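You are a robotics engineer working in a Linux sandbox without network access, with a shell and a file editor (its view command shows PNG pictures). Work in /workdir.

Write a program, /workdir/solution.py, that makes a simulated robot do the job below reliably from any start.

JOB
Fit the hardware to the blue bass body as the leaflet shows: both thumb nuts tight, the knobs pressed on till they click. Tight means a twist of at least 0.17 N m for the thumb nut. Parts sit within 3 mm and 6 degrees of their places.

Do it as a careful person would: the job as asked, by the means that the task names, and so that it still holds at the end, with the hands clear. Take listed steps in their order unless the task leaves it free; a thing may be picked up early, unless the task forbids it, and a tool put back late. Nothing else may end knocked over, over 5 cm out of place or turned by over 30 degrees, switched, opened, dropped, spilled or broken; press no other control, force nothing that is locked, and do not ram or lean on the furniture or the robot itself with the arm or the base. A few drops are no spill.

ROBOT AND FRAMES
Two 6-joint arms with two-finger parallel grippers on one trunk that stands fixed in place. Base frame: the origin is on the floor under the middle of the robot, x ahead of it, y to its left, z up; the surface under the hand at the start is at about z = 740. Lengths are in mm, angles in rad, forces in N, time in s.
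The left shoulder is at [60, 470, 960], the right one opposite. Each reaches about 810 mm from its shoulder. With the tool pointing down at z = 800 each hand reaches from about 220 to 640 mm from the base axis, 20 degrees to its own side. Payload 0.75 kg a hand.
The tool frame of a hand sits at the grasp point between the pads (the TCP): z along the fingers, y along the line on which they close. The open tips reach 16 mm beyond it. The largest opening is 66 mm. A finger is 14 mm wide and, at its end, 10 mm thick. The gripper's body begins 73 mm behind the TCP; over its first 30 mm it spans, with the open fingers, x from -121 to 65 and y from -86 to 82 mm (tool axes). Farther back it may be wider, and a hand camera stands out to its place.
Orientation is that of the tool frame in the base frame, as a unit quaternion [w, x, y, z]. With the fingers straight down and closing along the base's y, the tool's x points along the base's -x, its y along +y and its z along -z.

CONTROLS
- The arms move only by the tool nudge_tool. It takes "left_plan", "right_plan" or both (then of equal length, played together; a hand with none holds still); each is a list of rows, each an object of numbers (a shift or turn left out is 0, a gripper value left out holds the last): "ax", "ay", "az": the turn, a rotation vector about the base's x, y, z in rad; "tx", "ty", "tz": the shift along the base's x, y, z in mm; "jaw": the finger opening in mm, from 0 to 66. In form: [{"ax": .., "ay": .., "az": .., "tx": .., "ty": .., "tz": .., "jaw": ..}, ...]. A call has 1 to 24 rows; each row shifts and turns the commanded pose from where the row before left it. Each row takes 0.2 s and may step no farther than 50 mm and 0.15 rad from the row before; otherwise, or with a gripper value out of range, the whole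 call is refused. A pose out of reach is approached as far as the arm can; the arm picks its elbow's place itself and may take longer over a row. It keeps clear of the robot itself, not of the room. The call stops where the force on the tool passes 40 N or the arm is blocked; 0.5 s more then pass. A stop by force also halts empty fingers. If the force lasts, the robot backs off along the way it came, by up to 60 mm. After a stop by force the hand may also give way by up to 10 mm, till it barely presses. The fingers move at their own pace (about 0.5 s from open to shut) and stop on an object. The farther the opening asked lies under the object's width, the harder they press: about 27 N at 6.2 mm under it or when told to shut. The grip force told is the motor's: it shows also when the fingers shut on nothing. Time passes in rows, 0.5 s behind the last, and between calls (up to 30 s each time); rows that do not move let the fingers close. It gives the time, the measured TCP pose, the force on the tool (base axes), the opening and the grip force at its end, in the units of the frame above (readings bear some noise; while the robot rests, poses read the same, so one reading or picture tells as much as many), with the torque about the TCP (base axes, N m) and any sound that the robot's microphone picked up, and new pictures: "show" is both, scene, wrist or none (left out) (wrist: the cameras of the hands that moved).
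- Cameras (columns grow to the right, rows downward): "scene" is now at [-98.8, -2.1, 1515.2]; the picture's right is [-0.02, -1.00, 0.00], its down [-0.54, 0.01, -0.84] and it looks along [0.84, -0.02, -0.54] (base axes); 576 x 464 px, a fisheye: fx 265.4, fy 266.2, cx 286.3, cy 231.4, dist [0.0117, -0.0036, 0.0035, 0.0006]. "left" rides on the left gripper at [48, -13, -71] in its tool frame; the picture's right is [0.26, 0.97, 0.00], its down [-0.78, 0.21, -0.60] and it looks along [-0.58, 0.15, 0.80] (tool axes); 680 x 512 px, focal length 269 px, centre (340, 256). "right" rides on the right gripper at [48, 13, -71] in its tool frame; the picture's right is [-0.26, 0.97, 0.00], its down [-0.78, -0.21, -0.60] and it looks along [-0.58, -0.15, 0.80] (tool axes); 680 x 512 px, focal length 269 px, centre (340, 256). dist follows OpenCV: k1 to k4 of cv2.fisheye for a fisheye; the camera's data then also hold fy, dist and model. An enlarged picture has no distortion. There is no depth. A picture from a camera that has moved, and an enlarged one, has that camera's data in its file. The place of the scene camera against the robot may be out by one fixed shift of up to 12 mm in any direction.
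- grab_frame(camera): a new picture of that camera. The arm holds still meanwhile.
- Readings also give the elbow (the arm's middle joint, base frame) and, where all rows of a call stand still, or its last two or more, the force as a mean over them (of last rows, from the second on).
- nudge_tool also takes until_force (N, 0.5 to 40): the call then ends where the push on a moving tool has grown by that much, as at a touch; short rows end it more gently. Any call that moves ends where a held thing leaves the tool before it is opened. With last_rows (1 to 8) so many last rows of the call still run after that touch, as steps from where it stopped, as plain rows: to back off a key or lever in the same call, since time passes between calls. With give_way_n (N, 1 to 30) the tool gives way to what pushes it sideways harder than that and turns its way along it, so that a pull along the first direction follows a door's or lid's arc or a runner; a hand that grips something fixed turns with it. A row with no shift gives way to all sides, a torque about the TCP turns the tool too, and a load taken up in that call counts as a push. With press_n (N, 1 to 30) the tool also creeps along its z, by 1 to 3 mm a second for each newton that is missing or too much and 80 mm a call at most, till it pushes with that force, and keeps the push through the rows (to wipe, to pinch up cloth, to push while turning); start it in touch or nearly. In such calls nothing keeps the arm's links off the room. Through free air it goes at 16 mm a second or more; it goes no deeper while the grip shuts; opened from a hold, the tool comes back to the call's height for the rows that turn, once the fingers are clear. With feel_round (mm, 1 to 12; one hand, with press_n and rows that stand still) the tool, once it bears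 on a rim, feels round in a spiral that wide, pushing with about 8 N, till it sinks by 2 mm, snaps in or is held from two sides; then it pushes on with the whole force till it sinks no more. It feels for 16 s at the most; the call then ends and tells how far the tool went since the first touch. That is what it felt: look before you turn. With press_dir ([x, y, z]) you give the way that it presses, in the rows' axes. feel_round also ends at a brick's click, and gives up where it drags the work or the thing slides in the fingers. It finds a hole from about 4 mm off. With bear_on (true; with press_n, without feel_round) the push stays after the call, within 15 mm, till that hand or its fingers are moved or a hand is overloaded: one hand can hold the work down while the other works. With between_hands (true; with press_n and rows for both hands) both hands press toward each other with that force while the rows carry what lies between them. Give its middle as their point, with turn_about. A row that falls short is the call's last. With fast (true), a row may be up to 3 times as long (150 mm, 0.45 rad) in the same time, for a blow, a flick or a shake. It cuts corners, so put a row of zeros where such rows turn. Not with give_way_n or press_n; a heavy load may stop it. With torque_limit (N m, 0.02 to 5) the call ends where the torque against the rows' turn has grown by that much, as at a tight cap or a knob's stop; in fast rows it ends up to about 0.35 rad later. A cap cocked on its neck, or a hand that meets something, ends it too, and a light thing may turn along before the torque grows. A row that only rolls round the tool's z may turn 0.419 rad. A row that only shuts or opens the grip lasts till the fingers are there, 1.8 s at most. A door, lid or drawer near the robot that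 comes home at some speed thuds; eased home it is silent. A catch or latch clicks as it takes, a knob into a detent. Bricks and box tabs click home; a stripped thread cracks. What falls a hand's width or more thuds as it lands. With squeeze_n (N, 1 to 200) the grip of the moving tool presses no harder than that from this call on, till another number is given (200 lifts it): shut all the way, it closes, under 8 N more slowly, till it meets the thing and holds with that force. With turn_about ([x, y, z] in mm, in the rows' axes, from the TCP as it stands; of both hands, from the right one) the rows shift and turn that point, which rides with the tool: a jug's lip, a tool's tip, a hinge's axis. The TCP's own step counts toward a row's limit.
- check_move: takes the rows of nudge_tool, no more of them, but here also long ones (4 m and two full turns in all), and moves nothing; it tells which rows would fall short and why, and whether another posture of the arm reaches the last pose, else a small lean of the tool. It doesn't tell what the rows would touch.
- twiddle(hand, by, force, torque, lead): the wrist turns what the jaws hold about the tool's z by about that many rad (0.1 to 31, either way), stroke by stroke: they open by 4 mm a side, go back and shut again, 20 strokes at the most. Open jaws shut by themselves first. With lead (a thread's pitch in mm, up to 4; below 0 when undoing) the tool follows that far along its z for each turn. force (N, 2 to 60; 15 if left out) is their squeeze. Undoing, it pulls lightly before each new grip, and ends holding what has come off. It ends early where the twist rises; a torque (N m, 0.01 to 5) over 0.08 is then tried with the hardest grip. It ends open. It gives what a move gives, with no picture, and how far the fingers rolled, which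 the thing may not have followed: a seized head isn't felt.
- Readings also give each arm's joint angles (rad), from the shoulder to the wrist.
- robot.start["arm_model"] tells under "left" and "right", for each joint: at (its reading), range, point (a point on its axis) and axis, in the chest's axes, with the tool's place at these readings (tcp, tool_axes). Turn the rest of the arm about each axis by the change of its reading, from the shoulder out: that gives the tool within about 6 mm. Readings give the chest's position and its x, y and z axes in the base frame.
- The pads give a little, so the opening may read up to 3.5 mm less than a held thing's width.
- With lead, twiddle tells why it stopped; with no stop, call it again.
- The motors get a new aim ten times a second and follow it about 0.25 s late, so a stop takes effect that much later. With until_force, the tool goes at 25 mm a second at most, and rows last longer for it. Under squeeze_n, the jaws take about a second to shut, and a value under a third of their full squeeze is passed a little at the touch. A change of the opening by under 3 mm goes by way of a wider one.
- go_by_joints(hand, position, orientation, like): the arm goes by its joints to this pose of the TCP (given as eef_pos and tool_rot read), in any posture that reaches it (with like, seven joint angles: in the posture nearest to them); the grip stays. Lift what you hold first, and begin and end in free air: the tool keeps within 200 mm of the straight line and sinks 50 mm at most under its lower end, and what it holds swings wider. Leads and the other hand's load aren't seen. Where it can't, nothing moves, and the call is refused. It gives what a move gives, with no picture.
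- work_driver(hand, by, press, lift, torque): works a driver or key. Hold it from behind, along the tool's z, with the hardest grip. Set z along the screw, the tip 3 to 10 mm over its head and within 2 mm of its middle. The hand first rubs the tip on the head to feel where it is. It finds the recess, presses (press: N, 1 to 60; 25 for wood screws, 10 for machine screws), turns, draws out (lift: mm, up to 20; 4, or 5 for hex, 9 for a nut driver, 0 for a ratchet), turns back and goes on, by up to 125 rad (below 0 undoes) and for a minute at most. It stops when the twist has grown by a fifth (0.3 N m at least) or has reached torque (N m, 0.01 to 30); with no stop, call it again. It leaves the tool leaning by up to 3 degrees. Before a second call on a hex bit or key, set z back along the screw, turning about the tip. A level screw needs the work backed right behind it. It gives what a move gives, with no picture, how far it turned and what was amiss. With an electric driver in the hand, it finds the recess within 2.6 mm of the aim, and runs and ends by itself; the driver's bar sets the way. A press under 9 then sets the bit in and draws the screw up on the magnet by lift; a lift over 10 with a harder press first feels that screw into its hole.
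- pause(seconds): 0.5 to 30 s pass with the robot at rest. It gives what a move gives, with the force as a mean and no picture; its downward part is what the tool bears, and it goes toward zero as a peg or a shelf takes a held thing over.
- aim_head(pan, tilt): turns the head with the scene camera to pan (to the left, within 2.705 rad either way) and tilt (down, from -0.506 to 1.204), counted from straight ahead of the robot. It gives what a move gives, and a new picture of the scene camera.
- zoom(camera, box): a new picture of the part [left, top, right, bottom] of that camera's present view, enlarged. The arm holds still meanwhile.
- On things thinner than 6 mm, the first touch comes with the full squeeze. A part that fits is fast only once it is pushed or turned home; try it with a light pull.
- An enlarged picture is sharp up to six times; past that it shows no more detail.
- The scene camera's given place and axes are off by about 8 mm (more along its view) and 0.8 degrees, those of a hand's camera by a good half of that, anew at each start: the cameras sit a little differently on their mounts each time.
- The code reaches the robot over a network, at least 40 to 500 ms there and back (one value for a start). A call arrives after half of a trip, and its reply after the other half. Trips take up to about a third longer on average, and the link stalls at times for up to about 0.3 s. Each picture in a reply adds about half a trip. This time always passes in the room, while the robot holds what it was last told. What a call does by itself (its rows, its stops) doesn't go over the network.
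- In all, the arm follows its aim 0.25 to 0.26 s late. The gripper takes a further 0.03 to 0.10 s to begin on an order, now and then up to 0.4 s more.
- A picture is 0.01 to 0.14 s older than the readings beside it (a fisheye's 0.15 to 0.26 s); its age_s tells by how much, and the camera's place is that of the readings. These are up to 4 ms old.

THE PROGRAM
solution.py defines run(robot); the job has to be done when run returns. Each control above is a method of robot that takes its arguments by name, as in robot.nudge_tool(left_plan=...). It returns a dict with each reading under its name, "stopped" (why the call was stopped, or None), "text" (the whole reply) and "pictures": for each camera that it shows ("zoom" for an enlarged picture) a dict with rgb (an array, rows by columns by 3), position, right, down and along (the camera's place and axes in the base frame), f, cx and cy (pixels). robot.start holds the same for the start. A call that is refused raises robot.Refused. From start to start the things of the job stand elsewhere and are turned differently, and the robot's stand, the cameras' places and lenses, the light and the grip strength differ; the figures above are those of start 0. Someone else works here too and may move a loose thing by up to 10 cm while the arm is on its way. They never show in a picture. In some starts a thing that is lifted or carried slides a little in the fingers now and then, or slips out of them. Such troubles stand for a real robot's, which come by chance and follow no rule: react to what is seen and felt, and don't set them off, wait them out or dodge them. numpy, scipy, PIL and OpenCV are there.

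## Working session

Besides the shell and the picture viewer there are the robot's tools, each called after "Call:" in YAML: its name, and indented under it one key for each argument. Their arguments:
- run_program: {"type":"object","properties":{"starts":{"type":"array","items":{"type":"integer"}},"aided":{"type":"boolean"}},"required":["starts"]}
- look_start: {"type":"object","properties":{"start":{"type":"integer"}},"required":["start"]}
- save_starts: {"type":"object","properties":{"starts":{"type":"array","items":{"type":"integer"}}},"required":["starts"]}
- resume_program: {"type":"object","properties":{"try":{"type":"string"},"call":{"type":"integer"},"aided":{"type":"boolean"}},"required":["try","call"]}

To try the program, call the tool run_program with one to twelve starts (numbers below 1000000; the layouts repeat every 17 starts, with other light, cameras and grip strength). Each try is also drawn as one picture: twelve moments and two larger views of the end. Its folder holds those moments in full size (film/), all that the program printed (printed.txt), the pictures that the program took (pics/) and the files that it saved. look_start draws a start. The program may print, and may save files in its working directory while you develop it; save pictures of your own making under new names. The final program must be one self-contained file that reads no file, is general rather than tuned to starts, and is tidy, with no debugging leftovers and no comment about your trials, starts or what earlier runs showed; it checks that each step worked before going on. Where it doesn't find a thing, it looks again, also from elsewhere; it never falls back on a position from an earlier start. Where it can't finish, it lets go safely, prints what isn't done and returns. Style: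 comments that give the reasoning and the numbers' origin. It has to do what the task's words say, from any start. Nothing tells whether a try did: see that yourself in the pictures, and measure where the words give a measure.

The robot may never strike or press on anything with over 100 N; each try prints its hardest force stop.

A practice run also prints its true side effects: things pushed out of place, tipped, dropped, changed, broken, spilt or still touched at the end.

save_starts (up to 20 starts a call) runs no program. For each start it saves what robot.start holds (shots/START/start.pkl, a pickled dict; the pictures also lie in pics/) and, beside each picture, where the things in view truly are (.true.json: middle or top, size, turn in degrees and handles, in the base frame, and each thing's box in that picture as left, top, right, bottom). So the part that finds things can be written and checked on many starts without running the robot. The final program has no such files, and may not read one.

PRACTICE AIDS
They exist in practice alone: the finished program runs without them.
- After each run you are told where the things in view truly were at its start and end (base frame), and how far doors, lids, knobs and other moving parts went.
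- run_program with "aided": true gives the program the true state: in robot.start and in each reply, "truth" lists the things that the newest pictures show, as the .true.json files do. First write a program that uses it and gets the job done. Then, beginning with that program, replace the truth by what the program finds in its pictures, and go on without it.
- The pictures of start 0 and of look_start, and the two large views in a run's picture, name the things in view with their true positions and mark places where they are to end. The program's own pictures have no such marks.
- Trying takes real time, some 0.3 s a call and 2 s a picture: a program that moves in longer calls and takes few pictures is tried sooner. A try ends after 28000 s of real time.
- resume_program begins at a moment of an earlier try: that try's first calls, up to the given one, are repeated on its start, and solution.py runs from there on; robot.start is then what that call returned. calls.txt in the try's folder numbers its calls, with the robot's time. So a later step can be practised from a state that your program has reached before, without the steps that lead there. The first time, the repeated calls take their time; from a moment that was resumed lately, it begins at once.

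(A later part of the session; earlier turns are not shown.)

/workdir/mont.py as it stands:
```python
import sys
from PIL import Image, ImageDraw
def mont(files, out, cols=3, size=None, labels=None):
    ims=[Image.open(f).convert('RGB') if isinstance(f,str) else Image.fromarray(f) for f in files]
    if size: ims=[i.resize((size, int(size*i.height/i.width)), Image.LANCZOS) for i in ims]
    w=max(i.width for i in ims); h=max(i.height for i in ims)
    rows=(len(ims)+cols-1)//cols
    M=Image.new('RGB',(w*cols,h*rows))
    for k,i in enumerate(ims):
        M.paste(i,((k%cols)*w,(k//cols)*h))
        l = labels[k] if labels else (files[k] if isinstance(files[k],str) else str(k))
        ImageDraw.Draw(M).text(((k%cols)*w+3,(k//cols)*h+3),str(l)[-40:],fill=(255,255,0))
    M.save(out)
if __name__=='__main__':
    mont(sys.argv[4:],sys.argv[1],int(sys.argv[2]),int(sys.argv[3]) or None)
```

```bash
cd /workdir && cat src/55_bench.py src/90_run.py; ls dev; ls runs/041_start147/pics | wc -l; tail -40 runs/041_start147/calls.txt | cut -c1-220
```

```text
# ---------------------------------------------------------------------------
# The bench: where the body lies, what else stands on it, and how high
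# ---------------------------------------------------------------------------

BENCH = 740.0  # its height as the task gives it; the calibration refines it


class Grid:
    """Square cells over all that the arms can reach."""

    def __init__(self, cell):
        self.cell, self.corner = cell, np.array([100.0, -900.0])
        xs, ys = np.arange(self.corner[0], 900, cell), np.arange(self.corner[1], 650, cell)
        self.xy = np.stack(np.meshgrid(xs, ys, indexing="ij"), -1)
        self.shape = self.xy.shape[:2]

    def index(self, points):
        cells = np.rint((np.asarray(points)[..., :2] - self.corner) / self.cell).astype(int)
        return tuple(np.moveaxis(np.clip(cells, 0, np.array(self.shape) - 1), -1, 0))

    def polygon(self, points, convex=True):
        """The cells under a polygon, or under the convex hull of some points."""
        cells = np.rint((points[:, 1::-1] - self.corner[::-1]) / self.cell * 16).astype(np.int32)
        outline = cv2.convexHull(cells) if convex else cells
        return cv2.fillPoly(np.zeros(self.shape, np.uint8), [outline], 1, shift=4) > 0

    def distance(self, cells):
        """Each cell's distance in mm from the nearest of the given ones."""
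        return cv2.distanceTransform((~cells).astype(np.uint8), cv2.DIST_L2, 5) * self.cell

    def seen(self, view, image, z):
        """What an image of the view holds for each cell at the level z; zero out of sight."""
        lens = np.array([[view.f, 0, view.centre[0] - 0.5], [0, view.f, view.centre[1] - 0.5], [0, 0, 1]])
        plane = np.array([[0, self.cell, self.corner[0]], [self.cell, 0, self.corner[1]], [0, 0, z], [0, 0, 1]])
        H = lens @ inverse(view.camera)[:3] @ plane
        values = cv2.warpPerspective(image, H, self.shape[::-1], flags=cv2.INTER_NEAREST | cv2.WARP_INVERSE_MAP)
        values[np.add.outer(H[2, 1] * np.arange(self.shape[0]), H[2, 0] * np.arange(self.shape[1])) + H[2, 2] < 1] = 0
        return values


def tint(colours):
    """Logarithms of red and of blue against green, which light and shade leave alone."""
    logs = np.log(colours + 3)
    return logs[..., 0] - logs[..., 1], logs[..., 2] - logs[..., 1]


def find_body(views, level):
    """Slides and turns the body's outline over the blue in each view, laid out from above.
    Gives the best pose and the share of the pattern that agrees there."""
    grid, half, middle = Grid(5.0), 58, np.array([0.0, 95.0])
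    pattern = np.zeros((2 * half + 1,) * 2, np.float32)

    def fill(polygon, value):
        cv2.fillPoly(pattern, [np.rint((polygon - middle)[:, ::-1] / grid.cell + half).astype(np.int32)], value)

    fill(BODY_OUTLINE[:, :2], 1)
    pattern[(ndimage.distance_transform_edt(pattern == 0) < 5) & (pattern == 0)] = -1
    for pocket in POCKETS + [NECK_POCKET]:
        fill(pocket_corners(pocket)[:, :2], -1)
    maps = []
    for view in views:
        red, blue = tint(view.smooth)
        maps.append(grid.seen(view, np.where(blue - red > 0.5, 1, -1).astype(np.float32) * view.open, level))
    evidence = np.clip(np.sum(maps, 0) / 1.5, -1, 1)
    best = (-1.0, None)
    for degrees in range(0, 360, 3):
        turn = cv2.getRotationMatrix2D((half, half), degrees, 1)
        kernel = cv2.warpAffine(pattern, turn, pattern.shape) / abs(pattern).sum()
        score = cv2.filter2D(evidence, -1, kernel, borderType=cv2.BORDER_CONSTANT)
        cell = np.unravel_index(score.argmax(), score.shape)
        if score[cell] > best[0]:
            best = (score[cell], flat_pose(*grid.xy[cell], level, np.radians(degrees)) @ flat_pose(*-middle))
    return best[1], best[0]


class Spot:
    """Something that lies about: its middle, the direction and size of its footprint, its colour."""

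    def __init__(self, xy, z, colour):
        (x, y), (a, b), degrees = cv2.minAreaRect(xy.astype(np.float32))
        self.xy, self.middle, self.colour = xy, np.array([x, y, z]), colour
        self.yaw = np.radians(degrees + 90 * (b > a))
        self.size = np.array([max(a, b), min(a, b)])

    def unlike(self, kind):
        """How badly it matches a kind of part; below 1 is a fair match. What is hidden behind
        a thing counts to its footprint, so too large a one weighs less than too small a one."""
        excess = self.size - kind.size[:2]
        misfit = np.where(excess > 0, excess / 30, -excess / (6 + 0.15 * kind.size[:2]))
        return misfit.sum() + (self.colour != kind.colour)


class Bench:
    """Wherever a view shows the bench's own colour, nothing stands in the line of sight. So
    several views carve out the free space, and what is left are the things, of whatever sort."""

    LEVELS = [0, 8, 16, 22, 28, 34, 45, 60, 80, 110, 140, 170, 200, 250]
    UNKNOWN = 400.0
    WALL_GAP = 15.0  # the bench stands about 20 mm off the walls

    def __init__(self, views, body, known):
        self.grid = grid = Grid(2.0)
        self.level = body[2, 3] - BODY_HEIGHT
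        from_body = grid.distance(grid.polygon(apply(body, BODY_OUTLINE), False))
        colours = [self.relative_colours(view, views, (from_body > 20) & (from_body < 120)) for view in views]
        masks = [self.bare(view, colour) for view, colour in zip(views, colours)]
        free = [sum(grid.seen(view, mask, self.level + z) for view, mask in zip(views, masks)) > 0 for z in self.LEVELS]
        self.top = grid.polygon(grid.xy[self.largest(free[0])])
        self.inland = grid.distance(~self.top)
        standing = ~free[1] & (self.inland > 7) & (from_body > 6)
        tallest = self.tallest(standing)
        self.loose = np.select([seen | (tallest <= z) for seen, z in zip(free, self.LEVELS)], self.LEVELS, self.UNKNOWN)
        front = np.cumsum(self.top, 0) == 0  # between the bench and the robot, which keeps clear of itself
        self.loose[(grid.distance(self.top) > self.WALL_GAP) & ~(front & self.top.any(0))] = self.UNKNOWN
        for points in known:
            near = grid.distance(grid.polygon(points)) < 8
            self.loose[near], standing[near] = 0, False
        labels, count = ndimage.label(ndimage.binary_opening(standing, np.ones((4, 4))))
        tops = [grid.seen(view, np.dstack([colour, view.open]), self.level + 15)
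                for view, colour in zip(views, colours)]
        self.spots = [Spot(grid.xy[labels == k], self.level, self.colour_at(tops, labels == k))
                      for k in range(1, count + 1) if (labels == k).sum() * grid.cell ** 2 < 12000]

    def tallest(self, standing):
        """Bounds the heights where no view shows the bench behind a thing. Nothing stands
        over 3.5 times as high as it is wide, and what is over 130 mm wide and long is a
        leaflet: a tent card, which leans back by 28 degrees and so rises less than 2.2 in 1."""
        inside = self.grid.distance(~standing)
        labels, count = ndimage.label(standing)
        half_widths = np.r_[0, ndimage.maximum(inside, labels, np.arange(1, count + 1))]
        cards = half_widths[labels] > 65
        behind_foot = ndimage.maximum_filter1d(np.cumsum(cards, 0) * self.grid.cell, 41, axis=1)
        return np.where(cards, 2.2 * behind_foot, 7 * ndimage.maximum_filter(inside, 25) * standing)

    @staticmethod
    def largest(cells):
        labels = ndimage.label(cells)[0]
        return labels == 1 + np.bincount(labels.ravel())[1:].argmax()

    def relative_colours(self, view, views, round_body):
        """Red tint, blue tint and brightness against the bench as this camera renders it."""
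        seen = functools.partial(self.grid.seen, z=self.level)
        bench = np.vstack([seen(other, other.smooth)[round_body & (seen(other, other.open) > 0)]
                           for other in views if other.arm is view.arm])
        soft = cv2.GaussianBlur(view.smooth, (0, 0), 0.8)
        tints = [own - np.median(usual) for own, usual in zip(tint(soft), tint(bench))]
        return np.dstack(tints + [view.smooth.mean(2) / np.median(bench.mean(1))]).astype(np.float32)

    @staticmethod
    def bare(view, colour):
        """The pixels that show the bench. Grey things are 0.15 less green than it is; gloss
        takes up to 0.07 off it, and shadows up to two thirds of its brightness."""
        red, blue, brightness = np.moveaxis(colour, -1, 0)
        like = (abs((red + blue) / 2 + 0.02) < 0.1) & (abs(red - blue) < 0.15)
        like &= (brightness > 0.33) & (brightness < 1.8) & (view.open > 0)
        # A flat line of sight would turn a small error of the camera's pose into a large one.
        pixels, eye = np.dstack(np.meshgrid(*map(np.arange, like.shape[::-1]))), view.camera[:3, 3]
        steep = np.linalg.norm(view.on_level(pixels, BENCH) - eye, axis=2) < 2 * (eye[2] - BENCH)
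        labels = ndimage.label(ndimage.binary_opening(like & steep, np.ones((5, 5))))[0]
        large = (labels > 0) & (np.bincount(labels.ravel())[labels] > 400)
        return ndimage.binary_erosion(large, np.ones((3, 3))).astype(np.uint8)

    @staticmethod
    def colour_at(tops, cells):
        core = ndimage.binary_erosion(cells, iterations=2)
        samples = np.vstack([top[core if core.any() else cells] for top in tops])
        red, blue, brightness = samples[samples[:, 3] >= samples[:, 3].max(), :3].T
        if np.percentile(red - blue, 75) > 0.5:  # quartiles, as glare bleaches a thing in some of the views
            return "brass"
        return "dark" if np.percentile(brightness, 25) < 1.0 and np.median(red + blue) > 0 else "light"

    def margin(self, points):
        """How far the points stay inside the bench's edge."""
        return self.inland[self.grid.index(points)].min()

    def newcomers(self, earlier, kind):
        """The points at which something stands that an earlier map hasn't, those first that are
        most like such a part in size. That finds it even where it touches another thing."""
        new = (self.loose > 8) & (self.inland > 7) & (self.grid.distance(earlier.loose > 8) > 4)
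        labels, count = ndimage.label(ndimage.binary_opening(new, np.ones((4, 4))))
        cells = [self.grid.xy[labels == k] for k in range(1, count + 1)]
        cells.sort(key=lambda xy: abs(np.log(len(xy) * self.grid.cell ** 2 / kind.size[:2].prod())))
        return [np.r_[xy.mean(0), self.level] for xy in cells]

    def take(self, points, earlier):
        """Forgets the spot of a part that is now known by its shape, with what it hid. If an earlier
        map has its place bare, what that map shows beside it is another thing, and stays."""
        from_part = self.grid.distance(self.grid.polygon(points))
        bare = earlier is not None and (earlier.loose[from_part == 0] > 8).mean() < 0.6
        others = earlier.loose * (from_part > 2) if bare else 0
        for spot in [spot for spot in self.spots if from_part[self.grid.index(spot.xy)].min() == 0]:
            self.spots.remove(spot)
            near = (self.grid.distance(self.grid.polygon(spot.xy)) < 9) & (from_part < 45)
            self.loose[near] = np.minimum(self.loose, others)[near]


class Obstacles:
    """Heights of, and distances from, all that stands about: the unknown things, the body
    with its pockets and pegs, the known parts as (kind, pose), and the robot itself."""

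    def __init__(self, bench, body, parts):
        grid = self.grid = bench.grid
        heights = np.full(grid.shape, bench.level)

        def build(cells, top):
            heights[cells] = np.maximum(heights[cells], top)

        build(grid.distance(grid.polygon(apply(body, BODY_OUTLINE), False)) < 2.5, body[2, 3])
        for pocket in POCKETS + [NECK_POCKET]:
            heights[grid.polygon(apply(body, pocket_corners(pocket, -2)))] = body[2, 3] - pocket[4]
        pieces = [apply(body, turned([(3, 0), (3, 12.4)], x, y, 8)) for x, y in PEGS]
        for piece in pieces + [apply(T, piece) for kind, T in parts for piece in kind.shape.pieces]:
            build(grid.polygon(piece), bench.level + 2 * np.ceil((piece[:, 2].max() - bench.level) / 2 - 0.2))
        self.ground = heights.copy()
        heights = np.maximum(heights, bench.loose + bench.level)
        # The robot refuses poses at its platform and round its shoulders (found with check_move).
        build(grid.xy[..., 0] < 195, 850)
        build(np.hypot(grid.xy[..., 0] - 60, abs(grid.xy[..., 1]) - 470) < 115, 1060)
        self.levels = np.unique(heights)
        self.distances = np.stack([grid.distance(heights >= z) for z in self.levels], -1)

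    def around(self, points):
        """The least distance of the points from anything."""
        over = np.maximum(points[:, 2:] - self.levels, 0)
        return np.hypot(self.distances[self.grid.index(points)], over).min()

    def beside(self, points):
        """The least distance sideways, from the things that stand higher than a point."""
        return np.where(self.levels > points[:, 2:] + 0.5, self.distances[self.grid.index(points)], 99).min()

    def floor(self, points, percentile=70):
        """The height at which something over these points would lie, as a rule. The unknown
        things don't count, as it may be one of them."""
        return np.percentile(self.ground[self.grid.index(points)], percentile, axis=-1)


# ---------------------------------------------------------------------------
# The job
# ---------------------------------------------------------------------------

class Job(Fitting):
    ATTEMPTS = 16

    def work(self):
        self.persist("bench", self.prepare)
        note("lacking", [kind.name for kind in self.lacking()]); checkpoint(self, "surveyed")  #dev
        self.assemble()

    def prepare(self):
        self.survey(RANDOM.uniform(-25, 25, 2) * (self.whim > 0))
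        self.take_stock()

    def assemble(self):
        for _ in range(len(self.seats) + 6):
            seat = next((seat for seat in self.seats if seat.part is None), None)
            if seat is None:
                return
            self.persist(seat.kind.name, self.complete, seat)
            checkpoint(self, "done " + seat.kind.name)  #dev
            if seat.kind in (SADDLE, KNOB) and all(other.filled for other in self.seats if other.kind is seat.kind):
                self.persist("body", self.review)

    def persist(self, name, step, *arguments):
        for attempt in range(self.ATTEMPTS):
            self.whim = min(attempt, 3)
            try:
                return step(*arguments)
            except Trouble as trouble:
                print(f"The {name}: {trouble}.")
                note("TROUBLE", name, trouble)  #dev
                self.back_off()
                checkpoint(self, "backed off")  #dev
        raise Trouble(f"gave up on the {name}")

    def complete(self, seat):
        self.update()
        if self.held:
            self.put_away()
        if not self.mapped:
            self.survey()
        self.work_on(seat)

    def work_on(self, seat):
        for _ in range(6):
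            if seat.filled:
                return self.verify(seat)
            if self.last_seen or not any(part.kind is seat.kind for part in self.loose):
                self.search(seat.kind)
            for part in self.loose:
                T = inverse(self.body) @ part.T
                if part.kind is seat.kind and seat.holds(T):
                    self.loose.remove(part)
                    seat.filled = True
                    return self.verify(seat, T)
            self.reference = self.overview()
            self.fetch(seat)
            if self.held:
                self.fit(seat)
        raise Trouble("it doesn't come to lie where the right hand can take it")

    def verify(self, seat, seen=None):
        """Makes sure of a part that lies on its seat, and makes it fast if it is a knob or a nut.
        A knob that has clicked needs no look, and a tight nut only for its height."""
        T = seat.pose() if seat.kind is KNOB and seat.fast else self.examine(seat, seen)
        note("RESULT", seat.kind.name, None if T is None else tw(inverse(seat.pose()) @ T))  #dev
        if not seat.fast and (T is None or not seat.holds(T)):
            self.vacate(seat, T)
            raise Trouble("it isn't seen in its place")
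        if seat.kind is KNOB and not self.rig.clicked:
            self.press_home(seat)
        if seat.kind is NUT:
            if not seat.fast:
                self.tighten(seat)
            T = self.examine(seat, seat.pose())
            note("RESULT", seat.kind.name, tw(inverse(seat.pose()) @ T))  #dev
            if (T - seat.pose())[2, 3] > 3:
                seat.fast = False
                raise Trouble("it has stuck above its seat")
        seat.part = T
        self.update()

    def vacate(self, seat, T):
        """The seat's part is loose again: at T in the body's frame, or nobody knows where."""
        if any(other.base is seat and other.filled for other in self.seats):
            raise Trouble("it isn't seen in its place, and other parts sit on it")
        seat.filled = False
        if T is None:
            self.last_seen = [apply(self.body @ seat.pose(), seat.kind.middle)]
        else:
            self.adopt(Part(seat.kind, self.body @ T))
            if seat.kind is SADDLE:
                self.unseat(seat, self.loose[-1])

    def unseat(self, seat, part):
        """Takes a saddle that perches on a rib off again. There is room only for the upright
        grip that set it in, a little higher so that the fingers clear the bridge's wall."""
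        arm, goal = self.rig.right, self.body @ raised(seat.pose(), 3)
        self.update(without=part)
        for _, grip in self.planner.fitting_grips(arm, SADDLE, goal)[:1]:
            place = self.planner.placing(arm, SADDLE, grip, goal)[1]
            lean = -np.arcsin((inverse(place) @ part.T)[1, 2])
            start = inverse(self.body) @ place @ grip.T
            self.travel(arm, hovering(self.body @ start))
            T = self.sight_body(arm) @ start
            self.descend(arm, T, 15, grip.opening)
            self.grasp(arm, part, grip, T)
            part.T = part.T @ turn_about(SADDLE.middle, (lean, 0, 0))

    def review(self):
        """Looks once more at the parts that merely lie in their seats, since the fingers have
        worked beside them. One that seems out of place counts as still to be done."""
        arm = self.rig.right
        if not self.mapped:
            self.survey()
        for kind in (SADDLE, PICKUP, REST, PLATE):
            seats = [seat for seat in self.fitted() if seat.kind is kind]
            if seats:
                middle = np.mean([apply(self.body @ seat.part, kind.middle) for seat in seats], 0)
                self.travel(arm, self.outlooks(arm, middle, 170, 5)[0])
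                body = self.sight_body(arm)
                fits = [self.sight_fitted(arm, body, seat, doubt=(1, 0.5, 1, 1.5)) for seat in seats]
                for seat in [seat for seat, fit in zip(seats, fits) if fit.support < 0.7 or not seat.holds(fit.T)]:
                    T = self.examine(seat)
                    note("REVIEW", kind.name, None if T is None else tw(inverse(seat.pose()) @ T))  #dev
                    if T is None or not seat.holds(T):
                        seat.part = None

    def back_off(self):
        """Gets the hands clear after a trouble, and notes where a part has been lost."""
        if self.held and not self.gripping():
            self.last_seen.insert(0, apply(self.held.arm.tool(), self.held.middle()))
            self.held = None
        for arm in self.rig.arms:
            with contextlib.suppress(Trouble):
                if arm.width < OPEN - 3 and not (self.held and self.held.arm is arm):
                    self.rig.set_jaw(arm, min(OPEN, arm.width + 8), squeeze_n=FULL)
            with contextlib.suppress(Trouble):
                if self.body is not None and arm.tool()[2, 3] < self.body[2, 3] + 60:
                    self.rig.lift(arm, 35)

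    def leave(self):
        """Sets down what is still held and takes the hands away."""
        if self.held:
            with contextlib.suppress(Trouble):
                self.put_away()
        for arm in self.rig.arms:
            with contextlib.suppress(Trouble):
                self.park(arm)


def run(robot):
    job = Job(robot)
    try:
        job.work()
    except Trouble as trouble:
        print(f"Stopped: {trouble}.")
        job.back_off()
    job.leave()
    undone = [seat.kind.name for seat in job.seats if seat.part is None]
    print("Not fitted: " + ", ".join(undone) + "." if undone else "All parts are fitted.")
__pycache__
ba_body.py
ba_finger.py
body_views.pkl
collect.py
devwrap.py
ed.py
errfit.py
explore.py
fits_020_start51.pkl
fits_020_start52.pkl
fits_020_start53.pkl
fits_020_start55.pkl
fits_020_start56.pkl
fits_020_start57.pkl
fits_ex26.pkl
fits_ex29.pkl
inspects.pkl
kin0.py
lib.py
lint.py
n.sh
pfit.py
r.sh
resume.txt
smoke.py
sol.py
sumup.py
t0.py
t1.py
t10.py
t11.py
t12.py
t120.py
t121.py
t122.py
t123.py
t124.py
t125.py
t126.py
t127.py
t128.py
t129.py
t13.py
t130.py
t131.py
t132.py
t133.py
t134.py
t135.py
t136.py
t14.py
t15.py
t16.py
t17.py
t18.py
t2.py
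t20.py
t21.py
t22.py
t23.py
t24.py
t25.py
t26.py
t27.py
t28.py
t29.py
t3.py
t30.py
t31.py
t32.py
t33.py
t34.py
t35.py
t36.py
t37.py
t38.py
t39.py
t4.py
t40.py
t41.py
t42.py
t43.py
t44.py
t45.py
t46.py
t47.py
t48.py
t49.py
t5.py
t50.py
t51.py
t52.py
t53.py
t54.py
t55.py
t56.py
t57.py
t58.py
t59.py
t6.py
t60.py
t61.py
t62.py
t63.py
t64.py
t65.py
t7.py
t8.py
t9.py
t_cal.py
t_match.py
util.py
x1.py
x10.py
x11.py
x12.py
x13.py
x14.py
x15.py
x16.py
x17.py
x18.py
x19.py
x2.py
x3.py
x4.py
x5.py
x6.py
x7.py
x8.py
x9.py
xlib.py
544
935 1779.2 s nudge_tool
936 1779.5 s grab_frame
937 1782.2 s nudge_tool
938 1782.5 s grab_frame
939 1786.3 s nudge_tool
940 1786.6 s grab_frame
941 1789.2 s nudge_tool
942 1789.6 s grab_frame
943 1793.3 s nudge_tool
944 1793.6 s grab_frame
945 1796.3 s nudge_tool
946 1796.6 s grab_frame
947 1800.3 s nudge_tool
948 1800.7 s grab_frame
949 1803.3 s nudge_tool
950 1803.6 s grab_frame
951 1807.3 s nudge_tool
952 1807.7 s grab_frame
953 1810.3 s nudge_tool
954 1810.7 s grab_frame
955 1814.4 s nudge_tool
956 1814.7 s grab_frame
957 1817.4 s nudge_tool
958 1817.7 s grab_frame
959 1821.4 s nudge_tool
960 1821.7 s grab_frame
961 1824.4 s nudge_tool
962 1824.7 s grab_frame
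963 1828.4 s nudge_tool
964 1828.8 s grab_frame
965 1831.4 s nudge_tool
966 1831.8 s grab_frame
967 1835.5 s nudge_tool
968 1835.8 s grab_frame
969 1838.5 s nudge_tool
970 1838.8 s grab_frame
971 1842.5 s nudge_tool
972 1842.8 s grab_frame
973 1845.5 s nudge_tool
974 1845.8 s grab_frame
```

```bash
cd /workdir && cat src/82_search.py; cat dev/smoke.py
```

```text
# ---------------------------------------------------------------------------
# Finding a part again that has been dropped or moved
# ---------------------------------------------------------------------------

SCAN = 54.0  # a part is looked for this far to either side of where it is thought to be


class Searching(Workshop):
    def __init__(self, robot):
        super().__init__(robot)
        self.reference = []  # the overview from before a part was last reached for
        self.last_seen = []  # the points at which a part was lost sight of
        self.last_map = None  # the bench as it was known then

    def overview(self):
        """Two views of the body and the bench beside it, always from the same postures."""
        arm, views = self.rig.right, []
        for station in (0, -1):
            self.travel(arm, self.waiting_pose(arm, station))
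            views.append(self.rig.look(arm))
        return views

    def height_at(self, kind, point):
        """The height of the middle of a part that lies about there."""
        return self.planner.obstacles.floor(point + ring(0, 0, 0, 8)) + kind.middle[2]

    def changes(self, kind):
        """The points at which the overview has changed by about the size of such a part."""
        grid, level, found = self.bench.grid, self.body[2, 3], []
        for pair in zip(self.reference, self.overview()):
            before, after = (np.log(grid.seen(view, view.smooth, level) + 12) for view in pair)
            both = np.all([ndimage.binary_erosion(grid.seen(view, view.open, level), iterations=2) for view in pair], 0)
            both &= np.linalg.norm(grid.xy - pair[1].camera[:2, 3], axis=2) < 420
            after -= np.median((after - before)[both], 0)
            # The two views differ by a few millimetres, so a cell is compared with its neighbours too.
            step = np.maximum(after - ndimage.maximum_filter(before, (3, 3, 1)),
                              ndimage.minimum_filter(before, (3, 3, 1)) - after)
            changed = ndimage.binary_opening(both & (step.max(2) > 0.15), np.ones((2, 2)))
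            labels, count = ndimage.label(ndimage.binary_dilation(changed, iterations=2))
            for k in range(1, count + 1):
                xy = grid.xy[changed & (labels == k)]
                share = len(xy) * grid.cell ** 2 / kind.size[:2].prod()
                point = Spot(xy, level, None).middle
                pixel = pair[1].project(point)[0]
                for _ in range(2):
                    point = pair[1].on_level(pixel, self.height_at(kind, point))
                known = any(abs(point - other)[:2].max() < 20 for other in self.last_seen)
                if share > 0.12 and self.bench.margin(point) > 8 and not known:
                    found.append((abs(np.log(share)), point))
            drawdiff(pair, step, changed)  #dev
        note("changes", [(round(float(c), 2), p.round()) for c, p in found])  #dev
        return [point for _, point in sorted(found, key=lambda pair: pair[0])]

    def views_of(self, kind, point):
        """Enlarged views of the place round a point, from up to three sides."""
        arm, radius = self.nearer_arm(point), np.linalg.norm(kind.size) / 2
        poses = list(itertools.islice(self.planner.viewpoints(arm, point, 165 + radius), 14))
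        sights, views = [], []
        for _ in poses[:3]:
            T = max(poses, key=lambda T: min([np.linalg.norm(T[:3, :3] @ GAZE - sight) for sight in sights] or [0]))
            sights.append(T[:3, :3] @ GAZE)
            self.travel(arm, T)
            views.append(self.rig.look(arm, point + ring(0, 0, 0, radius), SCAN))
        keep("locate", kind, point, views, self)  #dev
        return views

    def scan(self, kind, lie, point, view):
        """Slides and turns the edges of a part that lies so over the view, round a point. Gives
        the four poses that match best, none of them near a better one."""
        radius = np.linalg.norm(kind.size) / 2
        step = 1.5 + 0.05 * radius
        edges = edge_map(view, 0.6 * step * view.f / view.project(point)[1])
        # The outline of a small part changes with the line of sight, so it is drawn anew for each patch.
        strips = np.array_split(np.arange(-SCAN, SCAN + 1, step), round(7 / step))
        patches = [corners(xs, ys, [0]) for xs in strips for ys in strips]
        turns, found, best = kind.turns if lie in (0, 5) else 1, [], []
        for yaw in np.arange(0, 2 * np.pi / turns, 1.4 * step / radius) if turns else [0]:
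            lying = flat_pose(*point[:2], 0, yaw) @ kind.resting(LIES[lie])
            under = apply(lying, kind.points[::len(kind.points) // 12])
            for shifts in patches:
                shifts[:, 2] = self.planner.obstacles.floor(under + shifts[:, None])
                scores = slide(view, edges, kind.shape, lying, shifts)
                found.append((scores.max(), pose(shifts[scores.argmax()]) @ lying))
        for _, T in sorted(found, key=lambda option: -option[0]):
            if len(best) < 4 and all(abs(apply(T - other, kind.points)).max() > 3 * step for other in best):
                best.append(T)
        return best

    def match(self, kind, point, views):
        """Tries every way that such a part may lie near a point. Gives the best match: the edge
        samples found less those missed, their share, the pose."""
        lies = [0, 1, 5] + [2] * (kind.turns == 1) + [3] * (kind is SADDLE)
        guesses = [T for view in views[:2] for lie in lies for T in self.scan(kind, lie, point, view)]
        trials = self.rank(kind, views, guesses, (2 + 0.03 * kind.size[0], 4, 6, 6))
        # A wrong way up often finds the outline sooner than the right one, which has more to
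        # match. So the best of each way gets a second go, and so does the winner, turned over.
        turns = np.pi * np.array([(1, 0, 0), (0, 1, 0), (0, 0, 1), (0.5, 0, 0), (-0.5, 0, 0)])
        guesses = list({lie_of(T): T for _, _, T in trials[::-1]}.values())
        for doubt in ((4, 5, 5, 5), (1.5, 2, 2, 2)):
            guesses += [trials[0][2] @ turn_about(kind.middle, turn) for turn in turns]
            trials = self.rank(kind, views, guesses, doubt)[:4]
            guesses = [T for _, _, T in trials]
        found, missed, T = trials[0]
        note("located", kind.name, found, missed, "lie", lie_of(T), tw(T), [(a - b, lie_of(c)) for a, b, c in trials[1:]])  #dev
        for k, view in enumerate(views): draw(Fit([view], kind.shape, T, spread(.7, .5)), [view], "locate%d" % k)  #dev
        return found - missed, found / (found + missed + 10), Fit(views, kind.shape, T, kind.doubt(T, 1, 2, 1, 1)).T

    @staticmethod
    def rank(kind, views, guesses, doubt):
        """Fits the guesses to one view after another, as the camera's place errs by a millimetre
        in each. Gives the edge samples found and missed, and the pose, of the best ones."""
        trials = [(0, 0, T, kind.doubt(T, *doubt)) for T in guesses]
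        for view in views:
            fits = [(Fit([view], kind.shape, T, cov), found, missed) for found, missed, T, cov in trials]
            trials = [(found + fit.count, missed + fit.missed, fit.T, fit.cov + kind.doubt(fit.T, 1, 1, 1, 1))
                      for fit, found, missed in fits]
            trials = sorted(trials, key=lambda trial: trial[1] - trial[0])[:12]
        return [trial[:3] for trial in trials]

    def settled(self, kind, T):
        """A part that is seen about flat on the bench or on the body's face is taken to lie just so."""
        up = (T @ inverse(LIES[lie_of(T)]))[:3, 2]
        flat = turn_about(apply(T, kind.middle), np.cross(up, (0, 0, 1))) @ T
        rise = min(np.array([self.bench.level, self.body[2, 3]]) - apply(flat, kind.points)[:, 2].min(), key=abs)
        return raised(flat, rise) if lean_of(T) < 4 and abs(rise) < 3.5 else T

    def credible(self, kind, T):
        """Whether a part can lie at T: over the bench, not in the air and not inside something."""
        middle = apply(T, kind.middle)
        lowest = self.planner.obstacles.floor(apply(T, kind.points), 30)
        return self.bench.margin(middle) > 4 and lowest < middle[2] < self.body[2, 3] + 45

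    @staticmethod
    def brassy(views, points):
        """Whether the points look like brass. Where glare doesn't bleach it, the logarithm of
        red against blue is over 1.1 for brass, and under 0.5 for all the other parts."""
        colours = np.vstack([sample(view.smooth, view.project(points)[0])[view.shows(points)] for view in views])
        return len(colours) > 0 and np.percentile(np.subtract(*tint(colours)), 75) > 0.75

    def pick_out(self, kind, points):
        """Looks round some points for a part of this kind that isn't known yet; notes the best
        match. Where the part is, about 0.8 of its edges are found; where it isn't, seldom over 0.6."""
        known = [T for other, T in self.parts() if other is kind]
        points, visited, matches = iter(points), [], []
        while len(visited) < 7 and (point := next(points, None)) is not None:
            point = np.r_[point[:2], self.height_at(kind, point)]
            views = [] if any(abs(point - other)[:2].max() < 20 for other in visited) else self.views_of(kind, point)
            if not views:
                continue
            visited.append(point)
            for view, T, piece in itertools.product(views, known, kind.shape.pieces):
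                view.hide(apply(T, piece), 6)
            score, support, T = self.match(kind, point, views)
            core = apply(T, kind.middle + 0.7 * (kind.points - kind.middle))
            if self.credible(kind, T) and self.brassy(views, core) == (kind.colour == "brass"):
                if support > 0.62:
                    matches.append((support, T))
                if support > 0.5:  # what lay at the rim of the views is worth a look of its own
                    points = itertools.chain([apply(T, kind.middle)], points)
                if support > 0.75 and score > 60:
                    break
        if matches:
            T = self.settled(kind, max(matches, key=lambda match: match[0])[1])
            self.adopt(Part(kind, T), self.last_map if self.last_seen else None)
        return bool(matches)

    def leads(self, kind):
        yield self.last_seen[0]
        yield from self.changes(kind)[:3]
        yield from self.last_seen[1:]

    def search(self, kind):
        """Looks where the part was last and where things have changed; then at what stands on
        the bench, the new things first; then all over the body."""
        self.update()
        found = self.last_seen and self.pick_out(kind, self.leads(kind))
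        if not found:
            earlier = self.bench
            self.survey(RANDOM.uniform(-25, 25, 2) * (self.whim > 1))
            spots = [spot for spot in self.bench.spots if spot.unlike(kind) < 3]
            spots.sort(key=lambda spot: spot.unlike(kind) + self.whim * RANDOM.random())
            found = self.pick_out(kind, self.bench.newcomers(earlier, kind)[:2] + [spot.middle for spot in spots])
        if not found and self.whim > 0:
            points = apply(self.body, corners((-100, 0, 100), (-85, 10, 105, 200), [0]))
            found = self.pick_out(kind, RANDOM.permutation(points))
        if not found:
            raise Trouble(f"no {kind.name} is to be found")
        self.last_seen = []
"runs a dev main against a kinematic stand-in (no physics, fits stubbed) from a surveyed checkpoint: python3 dev/smoke.py run [dev files]"
from lib import *
import time
run=sys.argv[1]; m=module(build.devsource(['/workdir/'+f for f in sys.argv[2:]]),'/tmp/smoke')
old=m.restore(sorted(glob.glob(f'/workdir/runs/{run}/ckpt/*.pkl'))[0],None)
class Bot:
    start=newrun(run)[0][2]; Refused=ValueError
fresh=m.Job; J=fresh(Bot); J.rig=old.rig; J.body,J.bench,J.mapped=old.body,old.bench,True
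for a in J.rig.arms: a.rebase()
J.loose=[m.Part(p.kind,m.flat_pose(*p.T[:2,3],J.bench.level,m.yaw_of(p.T))) for p in old.loose]
rig=J.rig; rig.lenses=Bot.start['pictures']; J.update(); N=[0]
def play(arm,rows,**o):
    N[0]+=1
    if 'jaw' in rows[0]: arm.width=rows[0]['jaw'] or getattr(J,'_w',20)
    return dict(text='',stopped=None,right_ft_force=[0,0,0],right_wrist_torque=[0,0,.4])
real=type(rig).follow
def follow(arm,path,jaw=None,free=True,**o):
    assert all(q is not None for q in path); r=real(rig,arm,path,jaw,False,**o); q=arm.q; arm.q=path[-1].copy()
    if J.held and J.held.kind is m.NUT and abs(arm.q-q)[[0,2,3,4,5]].max()==0 and q[1]>arm.q[1]: arm.q=q
    if J.held and J.held.kind is m.KNOB and not free: rig.clicked=np.random.rand()<.12
    if not J.held and not free and J.seats[11].part is not None: rig.clicked=True
    if o.get('torque_limit') and np.random.rand()<.3: raise m.Blocked('torque')
    return r
def call(control,**kw):
    N[0]+=1; a=getattr(rig,kw['camera']); p=dict(rig.lenses[a.side]); C=m.Arm.chain(a,a.q)[0]@a.given_mount
    p.update(position=C[:3,3],right=C[:3,0],down=C[:3,1],along=C[:3,2]); return dict(pictures={a.side:p,'zoom':p})
rig.follow,rig.play,rig.call=follow,play,call
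pick=fresh.pick
def pick2(s,arm,part,grip): J._w=grip.width; return pick(s,arm,part,grip)
fresh.pick=pick2
class FakeFit:
    def __init__(s,views,shape,guess,cov): np.linalg.cholesky(cov); s.T,s.cov,s.support,s.count,s.missed=guess,cov*.01,np.float64(.9),100,5
m.Fit=FakeFit; m.draw=m.keep=m.drawdiff=lambda *a:None; m.st=m.checkpoint=lambda *a:None; fresh.survey=fresh.take_stock=lambda s,*a,**k:None
m.Tap.calls=[(0,0,dict(right_ft_force=0))]; m.resumed=lambda r:J; fresh.__new__=lambda c,*a:J; fresh.__init__=lambda *a:None
t=time.time(); m.main(Bot); print('calls',N[0],'fitted',len(J.fitted()),'%.0f s'%(time.time()-t)); os.system('grep -a "TROUBLE\|relay" /tmp/smoke/notes.txt | cut -c1-150')
```

```bash
cd /workdir && cat dev/lib.py | head -60; cat dev/t136.py | head -40; grep -n "^HAND\|^def finger_points\|^PAD\|^TIP\|^OPEN" -A6 src/60_rig.py src/30_things.py src/10_geometry.py src/20_edges.py | head -70; ls runs/041_start147/pics | tail -90 | head -60
```

```text
import sys; sys.path.insert(0,'/workdir'); sys.path.insert(0,'/workdir/dev')
import build, pickle, glob, json, os
from PIL import Image
from mont import mont
open('/workdir/dev/sol.py','w').write(build.source())
from sol import *
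np.set_printoptions(precision=2,suppress=True,linewidth=170)
def load(f):
    f=f.replace('.png','').replace('.json','')
    d=json.load(open(f+'.json')); d={k:(np.array(v) if isinstance(v,list) else v) for k,v in d.items()}
    d['rgb']=np.array(Image.open(f+'.png').convert('RGB')); d['name']=f
    return d
def save(im,f='/workdir/pics/m.png'): Image.fromarray(im).save(f)
def bright(im,g=.6): return (255*(im/255.)**g).astype(np.uint8)
def oldrun(run):
    "start dict and list of (camera, picture, readings, tag) of an exploration run"
    L=pickle.load(open(f'/workdir/runs/{run}/log.pkl','rb')); st=dict(L[0][2])
    st['pictures']={c:load(f'/workdir/runs/{run}/pics/000_{c}') for c in('left','right','scene')}
    fs=[f for f in sorted(glob.glob(f'/workdir/runs/{run}/pics/*.png')) if not os.path.basename(f).startswith('000')]
    E=[e for e in L[1:] if e[3]]; assert len(E)==len(fs),(len(E),len(fs))
    return st,[(e[1].get('camera','scene'),load(f),e[2],e[4]) for e,f in zip(E,fs)]
def overlay(fit,views,k=0,g=.6):
    im=bright(views[k].rgb,g).copy(); im[views[k].open==0]=(im[views[k].open==0]*.6+[40,0,40]).astype(np.uint8)
    if fit.count:
        p=fit.profiles
        for u,m,v in zip(p.pixels,fit.matched,p.view_of):
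            if v==k: cv2.circle(im,tuple((u*16).round().astype(int)),16,(0,255,0) if m else (255,0,0),-1,cv2.LINE_AA,4)
    return im
def rectify(view,T,xr,yr,z,s,step=None):
    X,Y=np.meshgrid(np.arange(xr[0],xr[1],1/s),np.arange(yr[1],yr[0],-1/s))
    im=sample(view.rgb,view.project(apply(T,np.stack([X,Y,np.full_like(X,z)],-1)))[0],cv2.INTER_CUBIC).copy()
    if step:
        for x in np.arange(np.ceil(xr[0]/step)*step,xr[1],step):
            c=int(round((x-xr[0])*s)); im[::4,c:c+1]=(255,255,0); cv2.putText(im,'%g'%x,(c,10),0,.35,(0,255,255))
        for y in np.arange(np.ceil(yr[0]/step)*step,yr[1],step):
            r=int(round((yr[1]-y)*s)); im[r:r+1,::4]=(255,255,0); cv2.putText(im,'%g'%y,(0,r),0,.35,(0,255,255))
    return im
def plot(series,f='/workdir/pics/m.png',w=1700,h=190):
    "series: list of panels, each a list of 1-d arrays"
    cols=[(255,80,80),(80,255,80),(90,160,255),(255,255,0),(255,0,255)]; out=[]
    for panel in series:
        im=np.zeros((h,w,3),np.uint8); lo=min(np.nanmin(a) for a in panel); hi=max(np.nanmax(a) for a in panel)+1e-9
        st=10**np.floor(np.log10((hi-lo)/2)); st*=2 if (hi-lo)/st>10 else 1
        Y=lambda v:int(h-6-(v-lo)/(hi-lo)*(h-12))
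        for g in np.arange(np.ceil(lo/st)*st,hi,st): im[Y(g)]=50; cv2.putText(im,'%g'%round(g,4),(0,Y(g)+4),0,.35,(200,200,200))
        for a,c in zip(panel,cols):
            p=[(int(35+k*(w-45)/max(1,len(a)-1)),Y(v)) for k,v in enumerate(a) if v==v]
            cv2.polylines(im,[np.array(p)],False,c,1,cv2.LINE_AA)
            for u in p: cv2.circle(im,u,2,c,-1)
        im[-1]=200; out.append(im)
    save(np.vstack(out),f)
def newrun(run):
    "calls of a run made with devwrap, pictures filled in lazily by pics()"
    L=pickle.load(open(f'/workdir/runs/{run}/log.pkl','rb'))
    fs=sorted(glob.glob(f'/workdir/runs/{run}/pics/*.png'),key=lambda f:int(os.path.basename(f).split('_')[0]))
    first=[f for f in fs if os.path.basename(f).startswith('000_')]; fs=[f for f in fs if f not in first]
    for c in L[0][2]['pictures']: L[0][2]['pictures'][c]['rgb']=np.zeros((512,680,3),np.uint8)
    E=[p for e in L[1:] for p in e[2]['pictures'].values()]
    if len(E)!=len(fs): print('pictures',len(E),'files',len(fs))
    for p,f in zip(E,fs): p['file']=f
import re,glob,numpy as np,collections
C=collections.Counter(); F=collections.defaultdict(list); long=[]
for f in sorted(glob.glob('/workdir/runs/0[23]*/notes.txt')):
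    if int(f.split('/')[-2][:3])<24: continue
    L=[l for l in open(f,errors='ignore') if l.startswith('[')]
    seq=[]; clicks=0
    for i,l in enumerate(L):
        m=re.match(r'\[(\d+)\] knob \[(.*)\] (\d+)',l)
        if m:
            p=re.search(r'lowered (\S+) \[(.*)\]',L[i-1]); v=np.array(p[2].split(),float); fo=eval(m[2])
            if p[1]=='0': seq=[]
            seq.append((int(p[1]),v[:3].round(1).tolist(),fo)); ok=int(m[3])>clicks; clicks=int(m[3])
            F[int(p[1])].append((v[2]-int(p[1]),fo[2]))
            if ok or p[1]=='-12':
                C[int(p[1]),ok]+=1
                if int(p[1])<=-8: long.append((f.split('/')[-2],m[1],ok,seq))
print(sorted(C.items()))
for k,v in F.items(): v=np.array(v); print(k,len(v),v.mean(0).round(1),v.max(0).round(1))
for r in long[:14]:
    print(*r[:3]); [print('    ',s) for s in r[3]]
src/60_rig.py:7:OPEN = 66.0
src/60_rig.py-8-FULL = 200  # the value of squeeze_n that lifts the limit
src/60_rig.py-9-
src/60_rig.py-10-
src/60_rig.py-11-def tolerance(across, upright, tilt, turn):
src/60_rig.py-12-    """The matrix that scales a pose's error to 1 at these limits (mm and degrees)."""
src/60_rig.py-13-    return np.diag(1 / np.r_[across, across, upright, np.radians([tilt, tilt, turn])])
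--
src/30_things.py:6:TIP = 16.0  # the fingertips reach this far beyond the TCP
src/30_things.py-7-
src/30_things.py-8-
src/30_things.py-9-def finger_edges(width):
src/30_things.py-10-    """The three straight edges that outline each fingertip in the hand's own camera."""
src/30_things.py-11-    lines = [((-0.6, 0.0, TIP), (7.4, 0.04, TIP), (0, 1, -1)),
src/30_things.py-12-             ((8.34, 2.7, TIP - 1), (11.44, 9.16, TIP - 16), (0, -1, 0)),
--
src/30_things.py:35:HAND = np.vstack([lattice((-33, 33), (-86, 86), (-102, -73)), lattice((38, 66), (-27, 27), (-92, -62)),
src/30_things.py-36-                  lattice((-121, -58), (-28, 28), (-145, -90)), lattice((-70, -20), (-14, 14), (-130, -98)),
src/30_things.py-37-                  lattice((-32, 28), (-30, 30), (-200, -98), 20)])
src/30_things.py:38:PAD = np.array([3.5, 0, TIP])  # the middle of the fingertips, which are 10 mm wide there
src/30_things.py-39-
src/30_things.py-40-
src/30_things.py:41:def finger_points(width):
src/30_things.py-42-    """Points over both fingers, which widen from the tip to the knuckle."""
src/30_things.py-43-    tip, knuckle = corners((-1.5, 3.5, 8.5), (0, 5, 10), [TIP]), corners((-29, -4, 22), (7, 20, 34), [-60])
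src/30_things.py-44-    finger = np.vstack([tip + (knuckle - tip) * share for share in np.r_[0:0.7:0.05, 0.7:1.01:0.1]])
src/30_things.py-45-    return np.vstack([(finger + (0, width / 2, 0)) * (1, side, 1) for side in (1, -1)])
src/30_things.py-46-
src/30_things.py-47-
861_right.json
861_right.png
862_zoom.json
862_zoom.png
872_right.json
872_right.png
873_zoom.json
873_zoom.png
876_right.json
876_right.png
877_zoom.json
877_zoom.png
879_right.json
879_right.png
881_right.json
881_right.png
883_zoom.json
883_zoom.png
890_right.json
890_right.png
891_zoom.json
891_zoom.png
902_right.json
902_right.png
903_zoom.json
903_zoom.png
906_right.json
906_right.png
907_zoom.json
907_zoom.png
909_right.json
909_right.png
911_right.json
911_right.png
913_zoom.json
913_zoom.png
919_right.json
919_right.png
920_zoom.json
920_zoom.png
921_zoom.json
921_zoom.png
933_right.json
933_right.png
935_right.json
935_right.png
937_zoom.json
937_zoom.png
940_zoom.json
940_zoom.png
942_zoom.json
942_zoom.png
944_zoom.json
944_zoom.png
946_right.json
946_right.png
948_right.json
948_right.png
950_zoom.json
950_zoom.png
```

```bash
cd /workdir && ls runs/041_start147/pics | tail -30 | grep png; python3 mont.py pics/m.png 3 520 $(ls runs/041_start147/pics/*.png | sort -V | tail -21 | head -12)
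```

```text
958_right.png
959_zoom.png
960_zoom.png
975_right.png
978_right.png
980_right.png
982_right.png
984_right.png
986_right.png
988_right.png
990_right.png
992_right.png
994_right.png
996_right.png
998_right.png
```

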